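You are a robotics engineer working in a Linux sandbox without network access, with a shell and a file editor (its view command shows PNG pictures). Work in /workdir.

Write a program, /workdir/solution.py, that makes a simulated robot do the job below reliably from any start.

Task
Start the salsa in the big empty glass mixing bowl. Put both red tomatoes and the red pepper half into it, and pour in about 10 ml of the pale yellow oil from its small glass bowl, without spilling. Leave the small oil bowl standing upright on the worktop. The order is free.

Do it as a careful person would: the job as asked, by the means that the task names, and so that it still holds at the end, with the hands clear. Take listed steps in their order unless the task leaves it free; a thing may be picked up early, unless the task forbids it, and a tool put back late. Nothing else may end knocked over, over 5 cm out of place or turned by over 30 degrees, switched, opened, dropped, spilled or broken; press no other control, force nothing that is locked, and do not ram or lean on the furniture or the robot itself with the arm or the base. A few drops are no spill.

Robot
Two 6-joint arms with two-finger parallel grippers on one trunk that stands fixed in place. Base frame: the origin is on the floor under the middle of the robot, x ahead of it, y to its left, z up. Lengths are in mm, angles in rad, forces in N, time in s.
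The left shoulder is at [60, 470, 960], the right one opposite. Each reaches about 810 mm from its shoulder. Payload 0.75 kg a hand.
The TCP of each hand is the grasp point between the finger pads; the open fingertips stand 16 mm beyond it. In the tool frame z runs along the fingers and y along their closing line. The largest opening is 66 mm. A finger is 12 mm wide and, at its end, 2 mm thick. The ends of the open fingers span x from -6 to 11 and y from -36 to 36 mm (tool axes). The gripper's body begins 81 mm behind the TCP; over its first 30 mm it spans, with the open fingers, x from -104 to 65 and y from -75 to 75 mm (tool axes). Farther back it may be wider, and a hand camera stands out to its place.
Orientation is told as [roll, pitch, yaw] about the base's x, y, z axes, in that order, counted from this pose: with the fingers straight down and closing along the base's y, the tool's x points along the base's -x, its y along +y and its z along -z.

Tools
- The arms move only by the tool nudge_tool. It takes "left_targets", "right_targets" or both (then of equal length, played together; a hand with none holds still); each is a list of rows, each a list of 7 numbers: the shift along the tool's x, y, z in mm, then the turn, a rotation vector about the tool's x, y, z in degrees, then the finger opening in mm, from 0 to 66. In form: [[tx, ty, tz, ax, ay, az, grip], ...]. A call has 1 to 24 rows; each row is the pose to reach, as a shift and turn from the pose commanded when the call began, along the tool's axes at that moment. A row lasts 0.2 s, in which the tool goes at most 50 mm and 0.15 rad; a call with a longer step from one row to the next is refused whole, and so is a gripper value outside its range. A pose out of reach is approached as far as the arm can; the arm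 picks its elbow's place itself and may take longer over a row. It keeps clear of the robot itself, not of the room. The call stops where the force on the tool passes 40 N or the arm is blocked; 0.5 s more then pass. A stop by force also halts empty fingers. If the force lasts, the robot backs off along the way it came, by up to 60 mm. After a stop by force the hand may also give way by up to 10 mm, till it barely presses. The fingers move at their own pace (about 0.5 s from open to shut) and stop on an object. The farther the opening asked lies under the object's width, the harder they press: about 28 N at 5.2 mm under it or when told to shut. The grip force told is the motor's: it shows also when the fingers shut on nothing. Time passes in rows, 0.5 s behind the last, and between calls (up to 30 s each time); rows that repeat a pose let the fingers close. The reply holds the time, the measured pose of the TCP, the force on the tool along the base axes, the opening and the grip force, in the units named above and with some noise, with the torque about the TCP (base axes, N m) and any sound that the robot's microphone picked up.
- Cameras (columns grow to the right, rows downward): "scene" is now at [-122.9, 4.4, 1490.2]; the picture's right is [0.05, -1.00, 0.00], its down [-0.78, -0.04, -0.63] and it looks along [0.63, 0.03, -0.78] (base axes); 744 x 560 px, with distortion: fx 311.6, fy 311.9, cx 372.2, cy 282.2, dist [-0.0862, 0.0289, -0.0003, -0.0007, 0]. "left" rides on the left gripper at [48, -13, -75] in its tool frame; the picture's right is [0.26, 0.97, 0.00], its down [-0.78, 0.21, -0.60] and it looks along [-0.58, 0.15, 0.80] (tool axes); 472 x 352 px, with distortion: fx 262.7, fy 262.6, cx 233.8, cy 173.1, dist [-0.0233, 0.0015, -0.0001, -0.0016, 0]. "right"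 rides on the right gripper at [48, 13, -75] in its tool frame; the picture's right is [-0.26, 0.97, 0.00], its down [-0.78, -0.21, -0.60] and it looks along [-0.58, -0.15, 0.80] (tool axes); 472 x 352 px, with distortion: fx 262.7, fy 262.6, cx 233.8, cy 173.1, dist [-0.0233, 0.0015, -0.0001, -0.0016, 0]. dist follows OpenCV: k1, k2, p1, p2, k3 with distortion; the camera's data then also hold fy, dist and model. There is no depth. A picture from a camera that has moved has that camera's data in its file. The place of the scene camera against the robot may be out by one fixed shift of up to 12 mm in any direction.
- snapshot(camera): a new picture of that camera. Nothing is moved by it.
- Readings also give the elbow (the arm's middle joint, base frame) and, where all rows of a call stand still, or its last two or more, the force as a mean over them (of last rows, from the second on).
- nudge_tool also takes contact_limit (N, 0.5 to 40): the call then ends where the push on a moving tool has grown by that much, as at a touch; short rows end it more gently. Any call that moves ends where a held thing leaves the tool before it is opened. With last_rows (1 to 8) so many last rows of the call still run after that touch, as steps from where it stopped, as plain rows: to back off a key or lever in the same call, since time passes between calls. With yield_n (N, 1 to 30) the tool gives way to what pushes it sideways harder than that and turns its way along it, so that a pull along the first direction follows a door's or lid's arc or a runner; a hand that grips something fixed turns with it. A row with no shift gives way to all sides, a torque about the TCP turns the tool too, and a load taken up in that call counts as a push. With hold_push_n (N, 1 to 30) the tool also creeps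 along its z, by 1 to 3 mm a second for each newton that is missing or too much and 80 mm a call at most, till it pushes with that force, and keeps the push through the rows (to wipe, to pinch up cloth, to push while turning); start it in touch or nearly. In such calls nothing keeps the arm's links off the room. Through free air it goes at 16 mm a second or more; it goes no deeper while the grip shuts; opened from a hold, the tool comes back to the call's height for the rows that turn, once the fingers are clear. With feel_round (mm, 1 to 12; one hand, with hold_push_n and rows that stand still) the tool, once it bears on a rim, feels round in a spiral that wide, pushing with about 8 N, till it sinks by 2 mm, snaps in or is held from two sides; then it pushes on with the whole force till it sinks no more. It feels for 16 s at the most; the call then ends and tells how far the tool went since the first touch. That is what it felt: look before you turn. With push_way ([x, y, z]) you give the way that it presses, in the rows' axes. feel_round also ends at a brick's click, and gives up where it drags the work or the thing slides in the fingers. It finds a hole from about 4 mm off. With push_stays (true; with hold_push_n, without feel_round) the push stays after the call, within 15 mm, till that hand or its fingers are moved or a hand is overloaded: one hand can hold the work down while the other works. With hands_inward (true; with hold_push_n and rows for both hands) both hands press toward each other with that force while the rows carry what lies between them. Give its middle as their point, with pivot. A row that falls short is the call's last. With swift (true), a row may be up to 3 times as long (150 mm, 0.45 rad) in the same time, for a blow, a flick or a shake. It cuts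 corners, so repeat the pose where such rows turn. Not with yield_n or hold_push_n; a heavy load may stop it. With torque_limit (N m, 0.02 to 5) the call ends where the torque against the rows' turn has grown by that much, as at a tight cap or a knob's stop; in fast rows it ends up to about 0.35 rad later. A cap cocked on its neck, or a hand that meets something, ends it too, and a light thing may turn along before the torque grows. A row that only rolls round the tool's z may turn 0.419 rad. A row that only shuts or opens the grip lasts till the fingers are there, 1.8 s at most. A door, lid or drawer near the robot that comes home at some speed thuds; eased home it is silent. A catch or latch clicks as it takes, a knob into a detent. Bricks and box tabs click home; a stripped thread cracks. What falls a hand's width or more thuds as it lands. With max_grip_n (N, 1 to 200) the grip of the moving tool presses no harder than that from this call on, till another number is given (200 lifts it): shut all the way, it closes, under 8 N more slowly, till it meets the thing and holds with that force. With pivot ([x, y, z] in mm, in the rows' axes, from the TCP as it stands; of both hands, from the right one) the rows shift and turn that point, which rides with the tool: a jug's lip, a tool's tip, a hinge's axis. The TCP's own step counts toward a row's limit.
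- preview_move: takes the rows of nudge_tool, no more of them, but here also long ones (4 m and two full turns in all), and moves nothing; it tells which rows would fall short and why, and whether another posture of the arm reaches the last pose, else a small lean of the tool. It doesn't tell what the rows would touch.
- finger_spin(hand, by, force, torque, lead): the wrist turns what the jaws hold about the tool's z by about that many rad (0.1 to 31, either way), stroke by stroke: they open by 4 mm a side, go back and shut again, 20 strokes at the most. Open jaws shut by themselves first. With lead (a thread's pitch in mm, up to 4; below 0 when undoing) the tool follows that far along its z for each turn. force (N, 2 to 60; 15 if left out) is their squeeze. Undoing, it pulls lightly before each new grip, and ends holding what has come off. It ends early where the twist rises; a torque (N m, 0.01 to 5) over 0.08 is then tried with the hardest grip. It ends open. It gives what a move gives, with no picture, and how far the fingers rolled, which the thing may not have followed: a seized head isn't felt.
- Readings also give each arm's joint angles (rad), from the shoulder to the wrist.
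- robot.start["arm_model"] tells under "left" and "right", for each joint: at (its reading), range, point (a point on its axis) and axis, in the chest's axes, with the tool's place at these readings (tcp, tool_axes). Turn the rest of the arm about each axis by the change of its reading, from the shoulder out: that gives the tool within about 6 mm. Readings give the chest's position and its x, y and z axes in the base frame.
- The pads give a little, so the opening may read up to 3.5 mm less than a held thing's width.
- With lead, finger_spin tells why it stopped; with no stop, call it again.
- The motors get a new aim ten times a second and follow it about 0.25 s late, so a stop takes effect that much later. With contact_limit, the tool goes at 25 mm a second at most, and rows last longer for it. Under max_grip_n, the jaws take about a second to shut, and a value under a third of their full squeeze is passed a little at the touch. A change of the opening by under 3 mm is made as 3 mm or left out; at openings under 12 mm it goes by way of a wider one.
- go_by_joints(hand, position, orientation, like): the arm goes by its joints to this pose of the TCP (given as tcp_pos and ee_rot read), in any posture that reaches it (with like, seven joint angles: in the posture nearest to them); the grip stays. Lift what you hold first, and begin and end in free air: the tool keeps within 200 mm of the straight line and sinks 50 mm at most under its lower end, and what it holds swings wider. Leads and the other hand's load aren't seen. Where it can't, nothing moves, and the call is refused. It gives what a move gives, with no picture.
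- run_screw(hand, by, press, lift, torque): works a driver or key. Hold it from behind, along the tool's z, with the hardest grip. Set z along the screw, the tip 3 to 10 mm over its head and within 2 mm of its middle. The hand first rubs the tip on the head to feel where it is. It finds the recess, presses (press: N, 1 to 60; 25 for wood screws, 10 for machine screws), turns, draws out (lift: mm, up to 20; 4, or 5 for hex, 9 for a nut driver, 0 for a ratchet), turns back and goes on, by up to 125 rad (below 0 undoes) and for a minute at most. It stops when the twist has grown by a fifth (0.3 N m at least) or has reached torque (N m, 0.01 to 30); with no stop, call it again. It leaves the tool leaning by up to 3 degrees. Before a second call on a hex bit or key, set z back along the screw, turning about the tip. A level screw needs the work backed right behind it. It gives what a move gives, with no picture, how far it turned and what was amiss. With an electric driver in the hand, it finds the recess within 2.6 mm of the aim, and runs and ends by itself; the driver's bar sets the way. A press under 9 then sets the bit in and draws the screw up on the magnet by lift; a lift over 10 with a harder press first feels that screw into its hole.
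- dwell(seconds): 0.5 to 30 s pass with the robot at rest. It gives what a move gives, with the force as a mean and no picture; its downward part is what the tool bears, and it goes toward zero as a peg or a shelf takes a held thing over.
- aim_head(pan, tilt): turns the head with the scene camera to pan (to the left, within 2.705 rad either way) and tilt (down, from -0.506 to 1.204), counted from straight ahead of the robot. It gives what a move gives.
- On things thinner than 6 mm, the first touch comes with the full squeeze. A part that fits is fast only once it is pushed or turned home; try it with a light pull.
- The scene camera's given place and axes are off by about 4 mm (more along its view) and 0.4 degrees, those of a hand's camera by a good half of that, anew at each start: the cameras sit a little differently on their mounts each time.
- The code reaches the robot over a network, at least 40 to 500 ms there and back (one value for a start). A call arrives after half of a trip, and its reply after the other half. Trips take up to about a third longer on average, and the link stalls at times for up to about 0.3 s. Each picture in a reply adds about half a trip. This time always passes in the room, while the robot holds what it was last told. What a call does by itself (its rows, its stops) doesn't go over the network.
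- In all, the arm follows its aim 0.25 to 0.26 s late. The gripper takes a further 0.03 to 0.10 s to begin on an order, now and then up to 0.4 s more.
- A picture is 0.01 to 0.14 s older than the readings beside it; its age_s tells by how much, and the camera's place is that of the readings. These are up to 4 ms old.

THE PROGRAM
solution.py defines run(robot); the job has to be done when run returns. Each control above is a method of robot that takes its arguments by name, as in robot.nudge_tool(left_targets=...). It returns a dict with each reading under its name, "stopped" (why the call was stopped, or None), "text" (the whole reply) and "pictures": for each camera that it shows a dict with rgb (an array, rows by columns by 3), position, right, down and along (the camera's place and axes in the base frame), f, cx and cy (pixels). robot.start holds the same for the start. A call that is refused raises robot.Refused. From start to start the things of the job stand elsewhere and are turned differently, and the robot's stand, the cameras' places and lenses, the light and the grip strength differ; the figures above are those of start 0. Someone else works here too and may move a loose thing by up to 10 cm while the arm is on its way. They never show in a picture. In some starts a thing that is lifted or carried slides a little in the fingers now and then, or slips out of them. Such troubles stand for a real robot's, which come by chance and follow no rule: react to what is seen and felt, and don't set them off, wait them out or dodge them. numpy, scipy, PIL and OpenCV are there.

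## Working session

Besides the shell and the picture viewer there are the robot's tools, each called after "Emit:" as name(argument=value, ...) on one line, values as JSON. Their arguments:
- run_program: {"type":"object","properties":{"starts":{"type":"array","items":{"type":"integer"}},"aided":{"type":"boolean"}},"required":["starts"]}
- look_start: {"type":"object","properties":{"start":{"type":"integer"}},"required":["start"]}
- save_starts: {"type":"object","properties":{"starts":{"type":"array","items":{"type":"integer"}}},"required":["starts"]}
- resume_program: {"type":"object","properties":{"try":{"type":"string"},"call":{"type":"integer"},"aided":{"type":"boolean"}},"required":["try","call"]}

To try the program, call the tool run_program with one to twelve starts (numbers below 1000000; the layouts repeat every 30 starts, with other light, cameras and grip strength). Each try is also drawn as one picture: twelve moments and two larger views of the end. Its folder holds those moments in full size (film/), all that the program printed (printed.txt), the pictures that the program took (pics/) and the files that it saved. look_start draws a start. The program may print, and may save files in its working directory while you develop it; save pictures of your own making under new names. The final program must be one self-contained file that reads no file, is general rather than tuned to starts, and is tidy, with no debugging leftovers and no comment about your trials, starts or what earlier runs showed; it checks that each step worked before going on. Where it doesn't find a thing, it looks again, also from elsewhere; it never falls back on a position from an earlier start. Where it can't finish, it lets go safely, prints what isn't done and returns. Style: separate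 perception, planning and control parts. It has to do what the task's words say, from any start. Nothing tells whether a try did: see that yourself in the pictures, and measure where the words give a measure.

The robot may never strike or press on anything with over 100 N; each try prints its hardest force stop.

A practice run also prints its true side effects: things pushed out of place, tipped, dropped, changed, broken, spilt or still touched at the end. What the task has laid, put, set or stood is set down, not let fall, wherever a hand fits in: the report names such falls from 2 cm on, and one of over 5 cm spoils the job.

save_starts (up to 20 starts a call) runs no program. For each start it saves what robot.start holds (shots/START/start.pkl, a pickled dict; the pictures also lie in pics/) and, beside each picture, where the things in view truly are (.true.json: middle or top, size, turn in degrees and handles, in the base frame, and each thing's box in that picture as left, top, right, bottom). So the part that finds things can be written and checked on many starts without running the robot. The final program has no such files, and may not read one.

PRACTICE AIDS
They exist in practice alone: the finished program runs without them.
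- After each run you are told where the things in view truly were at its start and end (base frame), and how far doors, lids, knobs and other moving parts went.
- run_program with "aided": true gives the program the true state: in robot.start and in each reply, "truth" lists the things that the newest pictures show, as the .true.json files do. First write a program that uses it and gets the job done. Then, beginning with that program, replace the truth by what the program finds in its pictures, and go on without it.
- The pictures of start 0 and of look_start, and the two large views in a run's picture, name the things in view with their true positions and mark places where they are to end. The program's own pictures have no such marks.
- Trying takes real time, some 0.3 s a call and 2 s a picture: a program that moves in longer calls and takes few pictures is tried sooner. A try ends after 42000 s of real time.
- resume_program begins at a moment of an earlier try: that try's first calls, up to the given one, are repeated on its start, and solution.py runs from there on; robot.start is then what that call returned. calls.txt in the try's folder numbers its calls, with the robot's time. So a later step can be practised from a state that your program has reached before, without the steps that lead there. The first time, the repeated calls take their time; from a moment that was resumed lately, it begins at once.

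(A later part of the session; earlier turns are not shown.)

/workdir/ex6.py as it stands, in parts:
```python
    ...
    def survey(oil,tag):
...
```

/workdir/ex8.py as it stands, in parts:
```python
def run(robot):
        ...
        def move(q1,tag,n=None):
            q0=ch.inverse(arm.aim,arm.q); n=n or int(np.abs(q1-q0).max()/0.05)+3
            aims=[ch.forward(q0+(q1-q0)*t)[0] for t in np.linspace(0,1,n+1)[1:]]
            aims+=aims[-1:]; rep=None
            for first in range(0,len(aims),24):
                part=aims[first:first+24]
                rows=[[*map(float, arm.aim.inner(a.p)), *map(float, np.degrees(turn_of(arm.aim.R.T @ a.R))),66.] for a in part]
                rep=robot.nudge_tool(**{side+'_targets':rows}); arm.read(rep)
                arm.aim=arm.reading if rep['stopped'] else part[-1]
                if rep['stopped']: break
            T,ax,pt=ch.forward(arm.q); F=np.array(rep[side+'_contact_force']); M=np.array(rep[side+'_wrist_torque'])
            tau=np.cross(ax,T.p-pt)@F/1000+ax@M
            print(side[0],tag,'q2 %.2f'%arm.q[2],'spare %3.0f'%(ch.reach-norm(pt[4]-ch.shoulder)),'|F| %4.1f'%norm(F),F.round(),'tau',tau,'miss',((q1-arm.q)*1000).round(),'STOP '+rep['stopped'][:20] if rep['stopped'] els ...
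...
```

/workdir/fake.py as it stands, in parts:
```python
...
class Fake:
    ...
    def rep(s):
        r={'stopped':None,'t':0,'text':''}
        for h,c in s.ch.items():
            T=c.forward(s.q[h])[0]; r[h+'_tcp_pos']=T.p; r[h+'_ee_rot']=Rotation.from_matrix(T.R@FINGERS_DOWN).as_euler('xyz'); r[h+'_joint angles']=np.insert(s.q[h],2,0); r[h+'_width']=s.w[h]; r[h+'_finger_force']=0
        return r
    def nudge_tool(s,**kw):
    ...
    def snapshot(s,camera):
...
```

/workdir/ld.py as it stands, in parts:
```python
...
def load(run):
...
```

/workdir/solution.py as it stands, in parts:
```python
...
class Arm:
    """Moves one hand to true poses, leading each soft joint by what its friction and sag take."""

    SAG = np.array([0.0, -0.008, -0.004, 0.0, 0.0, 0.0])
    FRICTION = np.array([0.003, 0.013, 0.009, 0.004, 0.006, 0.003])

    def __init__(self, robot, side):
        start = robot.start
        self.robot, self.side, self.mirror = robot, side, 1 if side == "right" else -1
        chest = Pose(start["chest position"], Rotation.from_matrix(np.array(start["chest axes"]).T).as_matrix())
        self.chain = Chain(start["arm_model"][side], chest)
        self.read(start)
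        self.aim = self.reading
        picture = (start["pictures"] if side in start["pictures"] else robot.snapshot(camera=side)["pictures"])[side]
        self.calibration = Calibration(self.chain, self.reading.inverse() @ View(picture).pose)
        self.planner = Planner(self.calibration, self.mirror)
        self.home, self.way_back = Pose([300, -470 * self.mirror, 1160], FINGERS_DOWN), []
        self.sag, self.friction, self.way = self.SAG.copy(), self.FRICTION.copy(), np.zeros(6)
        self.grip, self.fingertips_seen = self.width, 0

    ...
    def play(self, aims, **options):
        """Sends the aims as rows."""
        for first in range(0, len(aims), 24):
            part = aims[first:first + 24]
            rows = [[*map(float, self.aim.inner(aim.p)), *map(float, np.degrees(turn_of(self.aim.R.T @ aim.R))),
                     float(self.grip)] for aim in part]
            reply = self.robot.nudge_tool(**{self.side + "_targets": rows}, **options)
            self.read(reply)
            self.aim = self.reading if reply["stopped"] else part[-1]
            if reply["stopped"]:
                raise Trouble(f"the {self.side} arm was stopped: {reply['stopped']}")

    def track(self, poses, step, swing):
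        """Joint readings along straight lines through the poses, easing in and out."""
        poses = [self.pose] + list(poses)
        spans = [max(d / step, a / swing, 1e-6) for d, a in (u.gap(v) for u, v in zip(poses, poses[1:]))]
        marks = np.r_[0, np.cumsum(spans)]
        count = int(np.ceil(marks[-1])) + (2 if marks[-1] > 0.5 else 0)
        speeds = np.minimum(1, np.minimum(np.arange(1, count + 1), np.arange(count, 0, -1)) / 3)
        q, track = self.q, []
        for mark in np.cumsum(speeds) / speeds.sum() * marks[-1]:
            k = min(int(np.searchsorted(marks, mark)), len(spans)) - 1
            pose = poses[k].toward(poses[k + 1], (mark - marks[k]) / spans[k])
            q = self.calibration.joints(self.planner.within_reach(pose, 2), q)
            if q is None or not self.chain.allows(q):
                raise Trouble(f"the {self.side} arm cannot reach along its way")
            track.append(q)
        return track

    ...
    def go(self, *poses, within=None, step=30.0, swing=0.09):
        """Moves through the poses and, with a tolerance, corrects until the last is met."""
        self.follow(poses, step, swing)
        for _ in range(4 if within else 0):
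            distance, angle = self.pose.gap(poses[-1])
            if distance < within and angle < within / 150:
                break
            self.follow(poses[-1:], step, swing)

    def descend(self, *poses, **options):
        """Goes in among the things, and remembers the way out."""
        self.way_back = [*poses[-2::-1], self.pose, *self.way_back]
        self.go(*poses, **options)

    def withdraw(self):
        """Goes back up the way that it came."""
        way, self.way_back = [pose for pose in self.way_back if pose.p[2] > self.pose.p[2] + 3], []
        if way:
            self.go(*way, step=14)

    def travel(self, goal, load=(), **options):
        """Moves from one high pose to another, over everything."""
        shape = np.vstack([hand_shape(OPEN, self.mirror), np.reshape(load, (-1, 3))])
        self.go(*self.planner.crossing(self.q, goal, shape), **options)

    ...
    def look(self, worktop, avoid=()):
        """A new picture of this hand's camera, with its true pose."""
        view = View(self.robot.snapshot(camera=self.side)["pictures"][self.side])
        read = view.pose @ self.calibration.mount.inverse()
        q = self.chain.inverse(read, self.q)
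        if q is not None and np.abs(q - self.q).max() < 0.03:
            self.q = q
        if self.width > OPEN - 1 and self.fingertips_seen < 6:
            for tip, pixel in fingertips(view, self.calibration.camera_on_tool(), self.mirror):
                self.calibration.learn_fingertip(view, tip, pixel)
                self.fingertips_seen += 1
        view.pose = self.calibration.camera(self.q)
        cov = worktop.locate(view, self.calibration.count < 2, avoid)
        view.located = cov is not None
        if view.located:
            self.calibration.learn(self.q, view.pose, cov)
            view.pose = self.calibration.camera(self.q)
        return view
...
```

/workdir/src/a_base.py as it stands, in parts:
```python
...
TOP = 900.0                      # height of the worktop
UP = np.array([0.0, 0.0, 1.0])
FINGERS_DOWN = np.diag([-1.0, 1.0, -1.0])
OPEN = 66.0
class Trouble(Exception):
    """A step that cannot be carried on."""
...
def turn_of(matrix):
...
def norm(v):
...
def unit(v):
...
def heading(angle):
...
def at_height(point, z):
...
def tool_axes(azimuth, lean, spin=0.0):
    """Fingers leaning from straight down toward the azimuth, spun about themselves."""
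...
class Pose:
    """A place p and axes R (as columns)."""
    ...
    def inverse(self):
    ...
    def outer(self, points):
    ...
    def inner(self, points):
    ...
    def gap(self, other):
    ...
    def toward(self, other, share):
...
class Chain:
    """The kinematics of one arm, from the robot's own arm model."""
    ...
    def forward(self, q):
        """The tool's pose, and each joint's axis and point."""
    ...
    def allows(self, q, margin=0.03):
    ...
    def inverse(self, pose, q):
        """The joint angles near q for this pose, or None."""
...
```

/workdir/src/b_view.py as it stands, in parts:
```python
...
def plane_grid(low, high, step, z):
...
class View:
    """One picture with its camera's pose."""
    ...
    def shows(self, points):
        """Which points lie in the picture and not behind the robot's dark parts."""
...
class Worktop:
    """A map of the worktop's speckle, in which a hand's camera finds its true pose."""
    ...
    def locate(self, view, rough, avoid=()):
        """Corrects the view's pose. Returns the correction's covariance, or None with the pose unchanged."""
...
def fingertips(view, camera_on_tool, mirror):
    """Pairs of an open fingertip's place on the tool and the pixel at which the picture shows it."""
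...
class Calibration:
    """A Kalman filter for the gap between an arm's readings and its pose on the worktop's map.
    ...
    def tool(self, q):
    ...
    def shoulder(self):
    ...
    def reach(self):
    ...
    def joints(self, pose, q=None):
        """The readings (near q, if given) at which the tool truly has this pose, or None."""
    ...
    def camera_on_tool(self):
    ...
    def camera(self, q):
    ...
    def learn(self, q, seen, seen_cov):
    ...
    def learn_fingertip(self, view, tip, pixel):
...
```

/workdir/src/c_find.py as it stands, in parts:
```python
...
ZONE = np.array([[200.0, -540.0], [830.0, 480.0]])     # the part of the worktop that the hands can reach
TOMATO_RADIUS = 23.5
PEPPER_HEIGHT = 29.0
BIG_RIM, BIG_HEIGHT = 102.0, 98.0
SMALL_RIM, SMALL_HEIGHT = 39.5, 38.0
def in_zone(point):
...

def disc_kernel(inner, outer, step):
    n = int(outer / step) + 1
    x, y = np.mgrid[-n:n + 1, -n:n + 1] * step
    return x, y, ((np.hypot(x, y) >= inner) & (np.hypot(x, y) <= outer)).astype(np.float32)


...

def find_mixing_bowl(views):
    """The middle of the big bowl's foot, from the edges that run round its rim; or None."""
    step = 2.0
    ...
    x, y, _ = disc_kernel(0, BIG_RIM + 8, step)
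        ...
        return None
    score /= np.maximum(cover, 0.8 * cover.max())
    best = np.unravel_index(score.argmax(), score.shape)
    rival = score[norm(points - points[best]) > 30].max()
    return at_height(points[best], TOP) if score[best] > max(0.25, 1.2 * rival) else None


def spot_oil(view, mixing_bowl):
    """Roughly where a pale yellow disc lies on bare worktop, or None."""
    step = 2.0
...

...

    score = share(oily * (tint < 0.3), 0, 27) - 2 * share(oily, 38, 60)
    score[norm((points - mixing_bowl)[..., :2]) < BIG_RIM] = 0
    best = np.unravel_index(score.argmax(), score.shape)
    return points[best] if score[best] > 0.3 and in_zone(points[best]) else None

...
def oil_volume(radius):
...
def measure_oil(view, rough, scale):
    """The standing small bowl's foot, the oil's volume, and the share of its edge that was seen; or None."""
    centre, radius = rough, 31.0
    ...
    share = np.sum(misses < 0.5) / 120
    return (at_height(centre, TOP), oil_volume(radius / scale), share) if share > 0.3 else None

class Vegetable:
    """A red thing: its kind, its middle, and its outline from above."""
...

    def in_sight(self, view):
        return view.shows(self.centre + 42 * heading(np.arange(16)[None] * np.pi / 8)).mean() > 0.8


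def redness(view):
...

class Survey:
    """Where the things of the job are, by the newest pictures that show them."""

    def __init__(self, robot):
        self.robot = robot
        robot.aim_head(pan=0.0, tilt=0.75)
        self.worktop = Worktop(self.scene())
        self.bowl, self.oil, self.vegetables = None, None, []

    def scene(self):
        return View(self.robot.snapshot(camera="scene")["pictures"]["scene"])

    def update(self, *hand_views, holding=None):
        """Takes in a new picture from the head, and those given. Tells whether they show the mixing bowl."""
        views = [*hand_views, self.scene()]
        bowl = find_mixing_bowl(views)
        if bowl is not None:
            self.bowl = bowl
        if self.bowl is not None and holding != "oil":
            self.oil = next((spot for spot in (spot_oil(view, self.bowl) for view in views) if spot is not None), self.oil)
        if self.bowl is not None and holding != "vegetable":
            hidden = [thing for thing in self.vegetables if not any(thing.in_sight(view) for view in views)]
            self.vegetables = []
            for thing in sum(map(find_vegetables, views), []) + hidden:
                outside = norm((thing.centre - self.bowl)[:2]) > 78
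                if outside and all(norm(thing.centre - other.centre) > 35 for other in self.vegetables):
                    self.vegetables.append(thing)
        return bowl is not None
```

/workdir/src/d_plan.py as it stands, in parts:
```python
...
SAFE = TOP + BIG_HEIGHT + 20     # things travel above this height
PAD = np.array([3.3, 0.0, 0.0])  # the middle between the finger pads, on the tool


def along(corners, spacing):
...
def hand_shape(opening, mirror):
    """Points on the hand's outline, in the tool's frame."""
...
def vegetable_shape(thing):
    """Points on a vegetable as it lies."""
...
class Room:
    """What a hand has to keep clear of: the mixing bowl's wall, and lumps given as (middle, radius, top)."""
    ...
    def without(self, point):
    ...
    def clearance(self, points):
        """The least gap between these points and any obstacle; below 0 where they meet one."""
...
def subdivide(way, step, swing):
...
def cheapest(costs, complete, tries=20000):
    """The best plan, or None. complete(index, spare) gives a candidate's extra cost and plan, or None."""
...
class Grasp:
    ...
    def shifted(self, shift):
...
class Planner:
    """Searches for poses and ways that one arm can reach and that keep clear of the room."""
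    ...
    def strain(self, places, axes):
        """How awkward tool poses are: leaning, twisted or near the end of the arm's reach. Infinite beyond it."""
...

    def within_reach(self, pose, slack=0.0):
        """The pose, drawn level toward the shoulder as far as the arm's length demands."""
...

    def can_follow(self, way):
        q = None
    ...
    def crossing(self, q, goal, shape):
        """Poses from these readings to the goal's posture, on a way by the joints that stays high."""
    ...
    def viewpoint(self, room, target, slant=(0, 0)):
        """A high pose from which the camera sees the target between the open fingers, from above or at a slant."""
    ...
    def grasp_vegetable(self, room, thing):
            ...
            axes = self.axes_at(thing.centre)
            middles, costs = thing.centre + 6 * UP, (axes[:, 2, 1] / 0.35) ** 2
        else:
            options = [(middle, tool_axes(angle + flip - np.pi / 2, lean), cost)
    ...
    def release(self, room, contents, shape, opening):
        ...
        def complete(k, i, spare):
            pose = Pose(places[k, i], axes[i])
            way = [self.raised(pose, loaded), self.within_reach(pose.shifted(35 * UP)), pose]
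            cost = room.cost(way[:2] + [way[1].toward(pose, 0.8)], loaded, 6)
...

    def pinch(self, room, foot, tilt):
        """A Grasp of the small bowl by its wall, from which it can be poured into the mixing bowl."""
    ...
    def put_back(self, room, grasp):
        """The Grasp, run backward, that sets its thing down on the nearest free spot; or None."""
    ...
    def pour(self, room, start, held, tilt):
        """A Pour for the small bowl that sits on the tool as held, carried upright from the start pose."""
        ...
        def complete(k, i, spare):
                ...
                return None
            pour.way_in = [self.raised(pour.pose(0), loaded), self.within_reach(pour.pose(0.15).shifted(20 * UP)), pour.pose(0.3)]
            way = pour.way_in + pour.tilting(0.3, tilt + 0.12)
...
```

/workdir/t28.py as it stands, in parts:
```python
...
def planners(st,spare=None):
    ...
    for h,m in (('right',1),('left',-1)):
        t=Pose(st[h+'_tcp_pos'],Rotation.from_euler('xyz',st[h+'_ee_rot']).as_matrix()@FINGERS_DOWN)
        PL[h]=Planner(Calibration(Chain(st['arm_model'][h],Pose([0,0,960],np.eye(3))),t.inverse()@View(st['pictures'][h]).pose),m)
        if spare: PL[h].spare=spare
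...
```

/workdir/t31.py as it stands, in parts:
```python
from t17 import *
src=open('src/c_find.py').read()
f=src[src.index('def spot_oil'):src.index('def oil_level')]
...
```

Emit:
save_starts(starts=[30,31,32,33,34,35,36,37,38,39,40,41,42,43,44,45,46,47,48,49])

```text
shots/30: start.pkl, pics/000_scene.true.json, pics/000_right.true.json, pics/000_left.true.json
shots/31: start.pkl, pics/000_scene.true.json, pics/000_right.true.json, pics/000_left.true.json
shots/32: start.pkl, pics/000_scene.true.json, pics/000_right.true.json, pics/000_left.true.json
shots/33: start.pkl, pics/000_scene.true.json, pics/000_right.true.json, pics/000_left.true.json
shots/34: start.pkl, pics/000_scene.true.json, pics/000_right.true.json, pics/000_left.true.json
shots/35: start.pkl, pics/000_scene.true.json, pics/000_right.true.json, pics/000_left.true.json
shots/36: start.pkl, pics/000_scene.true.json, pics/000_right.true.json, pics/000_left.true.json
shots/37: start.pkl, pics/000_scene.true.json, pics/000_right.true.json, pics/000_left.true.json
shots/38: start.pkl, pics/000_scene.true.json, pics/000_right.true.json, pics/000_left.true.json
shots/39: start.pkl, pics/000_scene.true.json, pics/000_right.true.json, pics/000_left.true.json
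shots/40: start.pkl, pics/000_scene.true.json, pics/000_right.true.json, pics/000_left.true.json
shots/41: start.pkl, pics/000_scene.true.json, pics/000_right.true.json, pics/000_left.true.json
shots/42: start.pkl, pics/000_scene.true.json, pics/000_right.true.json, pics/000_left.true.json
shots/43: start.pkl, pics/000_scene.true.json, pics/000_right.true.json, pics/000_left.true.json
shots/44: start.pkl, pics/000_scene.true.json, pics/000_right.true.json, pics/000_left.true.json
shots/45: start.pkl, pics/000_scene.true.json, pics/000_right.true.json, pics/000_left.true.json
shots/46: start.pkl, pics/000_scene.true.json, pics/000_right.true.json, pics/000_left.true.json
shots/47: start.pkl, pics/000_scene.true.json, pics/000_right.true.json, pics/000_left.true.json
shots/48: start.pkl, pics/000_scene.true.json, pics/000_right.true.json, pics/000_left.true.json
shots/49: start.pkl, pics/000_scene.true.json, pics/000_right.true.json, pics/000_left.true.json
```

```bash
cd /workdir && cp -r src src_v1 && python3 - <<'E'
p='src/c_find.py'; s=open(p).read()
s=s.replace('''def find_mixing_bowl(views):
    """The middle of the big bowl's foot, from the edges that run round its rim; or None."""''','''def find_mixing_bowl(views, last=None):
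    """The middle of the big bowl's foot, from the edges that run round its rim; or None. Where it was last is favoured."""''')
s=s.replace('''    score /= np.maximum(cover, 0.8 * cover.max())
''','''    score /= np.maximum(cover, 0.8 * cover.max())
    if last is not None:
        distance = norm((points - last)[..., :2])
        score += 0.08 * (distance < 7) - 0.1 * (distance > MOVED)
''')
s=s.replace('''TOMATO_RADIUS = 23.5
''','''MOVED = 130.0                                          # how far a thing may have been moved between two looks
TOMATO_RADIUS = 23.5
''')
s=s.replace('''def spot_oil(view, mixing_bowl):
    """Roughly where a pale yellow disc lies on bare worktop, or None."""''','''def spot_oil(view, not_at, last=None):
    """Roughly where a pale yellow disc lies on bare worktop, near where it was last and outside the given circles; or None."""''')
s=s.replace('''    score[norm((points - mixing_bowl)[..., :2]) < BIG_RIM] = 0
    best = np.unravel_index(score.argmax(), score.shape)
    return points[best] if score[best] > 0.3 and in_zone(points[best]) else None''','''    for centre, radius in not_at:
        score[norm((points - centre)[..., :2]) < radius] = 0
    if last is not None:
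        score[norm(points - last) > MOVED] = 0
    best = np.unravel_index(score.argmax(), score.shape)
    return points[best] if score[best] > 0.45 and in_zone(points[best]) else None''')
s=s.replace('''    """The standing small bowl's foot, the oil's volume, and the share of its edge that was seen; or None."""''','''    """The standing small bowl's foot, the radius of the oil in it, and the share of its edge that was seen; or None."""''')
s=s.replace("return (at_height(centre, TOP), oil_volume(radius / scale), share)","return (at_height(centre, TOP), radius, share)")
s=s.replace('''
    def in_sight(self, view):
        return view.shows(self.centre + 42 * heading(np.arange(16)[None] * np.pi / 8)).mean() > 0.8
''','')
s=s.replace('''def disc_kernel(''','''def in_sight(view, centre):
    return view.shows(centre + 42 * heading(np.arange(16)[None] * np.pi / 8)).mean() > 0.8


def disc_kernel(''',1)
i=s.index('class Survey:')
s=s[:i]+'''class Survey:
    """Where the things of the job are, by the newest pictures that show them."""

    def __init__(self, robot):
        self.robot = robot
        robot.aim_head(pan=0.0, tilt=0.75)
        self.scene = self.from_head()
        self.worktop = Worktop(self.scene)
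        self.bowl, self.oil, self.vegetables, self.not_oil = None, None, [], []

    def from_head(self):
        return View(self.robot.snapshot(camera="scene")["pictures"]["scene"])

    def update(self, *hand_views, holding=None):
        """Takes in a new picture from the head, and those given. Tells whether they show the mixing bowl."""
        self.scene = self.from_head()
        views = [*hand_views, self.scene]
        bowl = find_mixing_bowl(views if self.bowl is None else views[-1:], self.bowl)
        if bowl is not None:
            self.bowl = bowl
        if self.bowl is not None and holding != "oil":
            self.update_oil(views)
        if self.bowl is not None and holding != "vegetable":
            self.update_vegetables(views)
        return bowl is not None

    def update_oil(self, views):
        not_at = [(self.bowl, BIG_RIM)] + [(spot, 40) for spot in self.not_oil]
        spots = (spot_oil(view, not_at, self.oil) for view in views if self.oil is None or in_sight(view, self.oil))
        self.oil = next((spot for spot in spots if spot is not None), self.oil)

    def update_vegetables(self, views):
        hidden = [thing for thing in self.vegetables if not any(in_sight(view, thing.centre) for view in views)]
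        self.vegetables = []
        for thing in sum(map(find_vegetables, views), []) + hidden:
            outside = norm((thing.centre - self.bowl)[:2]) > 78
            if outside and all(norm(thing.centre - other.centre) > 35 for other in self.vegetables):
                self.vegetables.append(thing)
'''
open(p,'w').write(s)

p='src/d_plan.py'; s=open(p).read()
s=s.replace('''PAD = np.array([3.3, 0.0, 0.0])  # the middle between the finger pads, on the tool
''','''PAD = np.array([3.3, 0.0, 0.0])  # the middle between the finger pads, on the tool
BALL = PAD + [0.0, 0.0, 6.0]     # the middle of a held tomato, on the tool
''')
a=s.index('    def within_reach(self'); b=s.index('    def can_follow(')
s=s[:a]+'''    def spare_reach(self, pose):
        return self.calibration.reach() - norm(pose.outer(self.chain.wrist) - self.calibration.shoulder())

    def within_reach(self, pose, spare):
        """The pose, drawn level toward the shoulder until that much of the arm's reach is left."""
        arm = pose.outer(self.chain.wrist) - self.calibration.shoulder()
        allowed = np.sqrt(max((self.calibration.reach() - spare) ** 2 - arm[2] ** 2, 0))
        return pose.shifted(-unit(at_height(arm, 0)) * max(0.0, norm(arm[:2]) - allowed))

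    def lifted(self, pose, height):
        """A pose that much higher, in which the arm is not stretched farther than is easy, or than it was."""
        return self.within_reach(pose.shifted(UP * height), np.clip(self.spare_reach(pose), self.spare, 45))

    def raised(self, pose, shape):
        return self.lifted(pose, max(0.0, SAFE - pose.outer(shape)[:, 2].min()))

'''+s[b:]
s=s.replace("self.within_reach(pose.shifted(35 * UP)), pose]","self.lifted(pose, 35), pose]")
s=s.replace("self.within_reach(pour.pose(0.15).shifted(20 * UP))","self.lifted(pour.pose(0.15), 20)")
s=s.replace('''    def pinch(self, room, foot, tilt):''','''    def meeting(self, other, bowl, ball):
        """Poses near the mixing bowl in which this hand offers the ball on its tool and the other takes it; or None."""
        offer = tool_axes(self.mirror * np.pi / 2, 1.0, self.mirror * np.pi / 2)
        take = tool_axes(other.mirror * np.pi / 2, 1.0, np.pi)
        spots = np.linspace(at_height(bowl, SAFE + 45), [300, 0, SAFE + 45], 16)
        costs = self.strain(spots - offer @ ball, offer) + other.strain(spots - take @ BALL, take) + norm(spots - spots[0]) / 60

        def complete(i, spare):
            poses = Pose(spots[i] - offer @ ball, offer), Pose(spots[i] - take @ BALL, take)
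            return (0, poses) if self.can_follow(poses[:1]) and other.can_follow(poses[1:]) else None

        return cheapest(costs, complete)

    def free_place(self, room):
        """A Grasp, to be run backward, that lays a tomato on a free spot on this arm's side of the mixing bowl; or None."""
        for offset in plane_grid((0, 170), (90, 330), 40, 22).reshape(-1, 3):
            ball = Vegetable("tomato", room.bowl + offset * [1, -self.mirror, 1], None)
            grasp = room.clearance(vegetable_shape(ball)) > 10 and self.grasp_vegetable(room, ball)
            if grasp:
                return grasp
        return None

    def pinch(self, room, foot, tilt):''')
s=s.replace('''            middles, costs = thing.centre + 6 * UP, (axes[:, 2, 1] / 0.35) ** 2
''','''            middles, costs = thing.centre + 3 * UP - 3 * axes[:, :, 2], (axes[:, 2, 1] / 0.35) ** 2
''')
open(p,'w').write(s)
E
cat > src/e_arm.py <<'E'


# ---------------------------------------------------------------- control: one arm

class Blocked(Trouble):
    """A move that the robot has stopped by itself."""


class Arm:
    """Moves one hand to true poses, leading each soft joint by what its friction and sag take."""

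    SAG = np.array([0.0, -0.008, -0.004, 0.0, 0.0, 0.0])
    FRICTION = np.array([0.003, 0.013, 0.009, 0.004, 0.006, 0.003])

    def __init__(self, robot, side):
        start = robot.start
        self.robot, self.side, self.mirror = robot, side, 1 if side == "right" else -1
        chest = Pose(start["chest position"], Rotation.from_matrix(np.array(start["chest axes"]).T).as_matrix())
        self.chain = Chain(start["arm_model"][side], chest)
        self.read(start)
        self.aim = self.reading
        picture = (start["pictures"] if side in start["pictures"] else robot.snapshot(camera=side)["pictures"])[side]
        self.calibration = Calibration(self.chain, self.reading.inverse() @ View(picture).pose)
        self.planner = Planner(self.calibration, self.mirror)
        self.home, self.way_back = Pose([300, -470 * self.mirror, 1160], FINGERS_DOWN), []
        self.sag, self.friction, self.way = self.SAG.copy(), self.FRICTION.copy(), np.zeros(6)
        self.grip, self.fingertips_seen = self.width, 0
        self.load, self.load_width = None, 0.0      # the Grasp of what the hand holds

    def read(self, reply):
        self.reading = Pose(reply[self.side + "_tcp_pos"],
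                            Rotation.from_euler("xyz", reply[self.side + "_ee_rot"]).as_matrix() @ FINGERS_DOWN)
        q = np.array(reply[self.side + "_joint angles"], float)[self.chain.used]
        finer = self.chain.inverse(self.reading, q)
        self.q = finer if finer is not None and np.abs(finer - q).max() < 0.01 else q
        self.width = reply[self.side + "_width"]

    @property
    def pose(self):
        return self.calibration.tool(self.q)

    def play(self, aims, **options):
        """Sends the aims as rows."""
        for first in range(0, len(aims), 24):
            part = aims[first:first + 24]
            rows = [[*map(float, self.aim.inner(aim.p)), *map(float, np.degrees(turn_of(self.aim.R.T @ aim.R))),
                     float(self.grip)] for aim in part]
            reply = self.robot.nudge_tool(**{self.side + "_targets": rows}, **options)
            self.read(reply)
            stopped = reply["stopped"] or ""
            self.aim = self.reading if stopped else part[-1]
            if self.load and (self.width < 0.4 * self.load_width or "left the tool" in stopped):
                self.load = None
                raise Trouble(f"what the {self.side} hand held has slipped out")
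            if stopped:
                raise Blocked(f"the {self.side} arm was {stopped}")

    def track(self, poses, step, swing):
        """Joint readings along straight lines through the poses, easing in and out."""
        poses = [self.pose] + list(poses)
        spans = [max(d / step, a / swing, 1e-6) for d, a in (u.gap(v) for u, v in zip(poses, poses[1:]))]
        marks = np.r_[0, np.cumsum(spans)]
        count = int(np.ceil(marks[-1])) + (2 if marks[-1] > 0.5 else 0)
        speeds = np.minimum(1, np.minimum(np.arange(1, count + 1), np.arange(count, 0, -1)) / 3)
        q, track = self.q, []
        for mark in np.cumsum(speeds) / speeds.sum() * marks[-1]:
            k = min(int(np.searchsorted(marks, mark)), len(spans)) - 1
            pose = poses[k].toward(poses[k + 1], (mark - marks[k]) / spans[k])
            q = self.calibration.joints(self.planner.within_reach(pose, 12), q)
            if q is None or not self.chain.allows(q, -0.03):
                raise Trouble(f"the {self.side} arm cannot reach along its way")
            track.append(q)
        return track

    def follow(self, poses, step, swing):
        last, aims, moved = self.q, [], np.zeros(6, bool)
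        for q in self.track(poses, step, swing):
            goes = np.abs(q - last) > 0.0012
            moved |= goes
            self.way, last = np.where(goes, np.sign(q - last), self.way), np.where(goes, q, last)
            aims += subdivide([aims[-1] if aims else self.aim, self.leading(q)], 45, 0.14)[1:]
        self.play(aims + aims[-1:])
        miss = np.clip(q - self.q, -0.02, 0.02) * moved
        self.sag = np.clip(self.sag + 0.6 * miss, self.SAG - 0.03, self.SAG + 0.03)
        self.friction = np.clip(self.friction + 0.3 * miss * self.way, 0.3 * self.FRICTION, 2.5 * self.FRICTION)
        if np.abs(q - self.q).max() > 0.035:
            # More than friction explains: the robot has cut the command short, so take it from the readings.
            self.aim = self.leading(self.q)

    def leading(self, q):
        return self.chain.forward(q + self.sag + self.way * self.friction)[0]

    def go(self, *poses, within=None, step=30.0, swing=0.09, stops=4):
        """Moves through the poses and, with a tolerance, corrects until the last is met.

        In free air a stop comes from the joints' friction, so the move is taken up again after that many of them.
        """
        corrections = 4 if within else 0
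        while True:
            way = subdivide([self.pose, *poses], 10, 0.05)
            try:
                self.follow(poses, step, swing)
            except Blocked:
                if self.planner.spare_reach(self.pose) < self.planner.spare + 20:
                    self.planner.spare = min(self.planner.spare + 3, 40)
                if stops == 0:
                    raise
                nearest = np.argmin([np.dot(self.pose.gap(pose), (1, 150)) for pose in way])
                poses, stops = way[min(nearest + 1, len(way) - 1):], stops - 1
                continue
            distance, angle = self.pose.gap(poses[-1])
            if corrections == 0 or (distance < within and angle < within / 150):
                return
            poses, corrections = poses[-1:], corrections - 1

    def descend(self, *poses, **options):
        """Goes in among the things, and remembers the way out."""
        self.way_back = [*poses[-2::-1], self.pose, *self.way_back]
        self.go(*poses, stops=0, **options)

    def withdraw(self):
        """Goes back up the way that it came."""
        self.way_back = [pose for pose in self.way_back if pose.p[2] > self.pose.p[2] + 3]
        if self.way_back:
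            self.go(*self.way_back, step=14, swing=0.04 if self.load else 0.09)
        self.way_back = []

    def travel(self, goal, **options):
        """Moves from one high pose to another, over everything."""
        shape = np.vstack([hand_shape(OPEN, self.mirror), self.load.shape if self.load else np.zeros((0, 3))])
        self.go(*self.planner.crossing(self.q, goal, shape), **options)

    def park(self):
        """Takes the empty hand out of the way."""
        self.withdraw()
        if not self.load:
            self.grip = OPEN
            if self.pose.gap(self.home)[0] > 40:
                self.travel(self.home, step=40, swing=0.12)

    def take(self, grasp, force, least, most):
        """Shuts the fingers. Tells whether they hold something of the expected width; if not, they open again."""
        self.grip = 0.0
        self.play([self.aim] * 3, max_grip_n=force)
        if least < self.width < most:
            self.load, self.load_width = grasp, self.width
        else:
            self.let_go(grasp.opening)
        return self.load is not None

    def let_go(self, opening):
        self.load, self.grip = None, opening
        self.play([self.aim] * 3)

    def look(self, worktop):
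        """A new picture of this hand's camera, with its true pose."""
        view = View(self.robot.snapshot(camera=self.side)["pictures"][self.side])
        read = view.pose @ self.calibration.mount.inverse()
        q = self.chain.inverse(read, self.q)
        if q is not None and np.abs(q - self.q).max() < 0.03:
            self.q = q
        if self.width > OPEN - 1 and self.fingertips_seen < 6:
            for tip, pixel in fingertips(view, self.calibration.camera_on_tool(), self.mirror):
                self.calibration.learn_fingertip(view, tip, pixel)
                self.fingertips_seen += 1
        view.pose = self.calibration.camera(self.q)
        cov = worktop.locate(view, self.calibration.count < 2, [(self.pose.p, 30)] if self.load else [])
        view.located = cov is not None
        if view.located:
            self.calibration.learn(self.q, view.pose, cov)
            view.pose = self.calibration.camera(self.q)
        return view
E
cat > src/f_job.py <<'E'


# ---------------------------------------------------------------- control: the job

OIL_WANTED = 10.0
GENTLE_GRIP, FULL_GRIP = 4.5, 200.0
SLANTS = [(0, 0), (0, 0), (0.25, 0), (-0.2, 0.15), (0, -0.25), (0, 0.25)]


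def planned(plan, what):
    if plan is None:
        raise Trouble(f"no way was found to {what}")
    return plan


class Job:
    def __init__(self, robot):
        self.robot = robot
        self.arms = [Arm(robot, "right"), Arm(robot, "left")]
        self.survey = None
        self.oil_arm, self.oil_radii, self.oil_checked = None, [], True
        self.put_in, self.attempts = 0, []

    # ------------------------------------------------------------ looking

    def park(self):
        for arm in self.arms:
            arm.park()

    def room(self, without=None):
        lumps = [(thing.centre, 25, TOP + 46) if thing.kind == "tomato" else (thing.centre, 36, TOP + 31)
                 for thing in self.survey.vegetables]
        if self.survey.oil is not None:
            lumps.append((self.survey.oil, 43, TOP + SMALL_HEIGHT))
        room = Room(self.survey.bowl, lumps)
        return room if without is None else room.without(without)

    def nearest_first(self, point):
        return sorted(self.arms, key=lambda arm: norm(point - arm.chain.shoulder))

    def look_at(self, arm, target, slant=(0, 0)):
        """An empty hand's picture of the target from above, taken into the survey."""
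        arm.withdraw()
        arm.grip = OPEN
        room = None if self.survey.bowl is None else self.room()
        arm.travel(planned(arm.planner.viewpoint(room, target, slant), "look at a spot"))
        view = arm.look(self.survey.worktop)
        self.survey.update(view)
        return view

    def search(self, found):
        """Looks from the head, then from each hand all over the worktop, until found() is true."""
        self.park()
        for _ in range(2):
            self.survey.update()
            if found():
                return True
        for arm in self.arms:
            for x, y in ((350, 350), (560, 350), (520, 130), (350, 110)):
                self.look_at(arm, np.array([x, -y * arm.mirror, TOP]))
                if found():
                    self.park()
                    return True
            arm.park()
        return False

    def get_bearings(self):
        """Maps the worktop and looks for the mixing bowl. Tells whether it was found."""
        self.park()
        self.survey = Survey(self.robot)
        for arm in self.arms:
            arm.look(self.survey.worktop)
        return self.search(lambda: self.survey.bowl is not None)

    # ------------------------------------------------------------ carrying

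    def enter_bowl(self, arm, holding, plan, **speed):
        """Carries the load to the mixing bowl, wherever that is moved meanwhile. plan() gives a plan with a way_in."""
        self.survey.update(holding=holding)
        for _ in range(5):
            bowl, chosen = self.survey.bowl, plan()
            arm.carry(chosen.way_in[0], holding)
            arm.look(self.survey.worktop)
            if not self.survey.update(holding=holding) or norm(self.survey.bowl - bowl) > 7:
                continue
            arm.descend(*chosen.way_in[1:], within=2.5, **speed)
            self.survey.update(holding=holding)
            if norm(self.survey.bowl - bowl) <= 7:
                return chosen
            arm.withdraw()
        raise Trouble("the mixing bowl was not seen standing still")

    def put_down(self, arm):
        """Sets what the hand holds back on the worktop, and takes the hand away. Returns the pose in which it let go."""
        arm.withdraw()
        grasp = arm.load
        grasp = arm.planner.put_back(self.room(without=grasp.pose.outer(grasp.shape).mean(0)), grasp) or grasp
        arm.go(grasp.way_out[2], step=15, swing=0.04)
        arm.look(self.survey.worktop)
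        arm.descend(grasp.way_out[1], step=12, within=2)
        arm.descend(grasp.pose, step=3, within=1.5)
        arm.let_go(grasp.opening)
        arm.way_back = grasp.way_in[1::-1]
        arm.withdraw()
        return grasp.pose
E
echo
```

```text
(no output)
```

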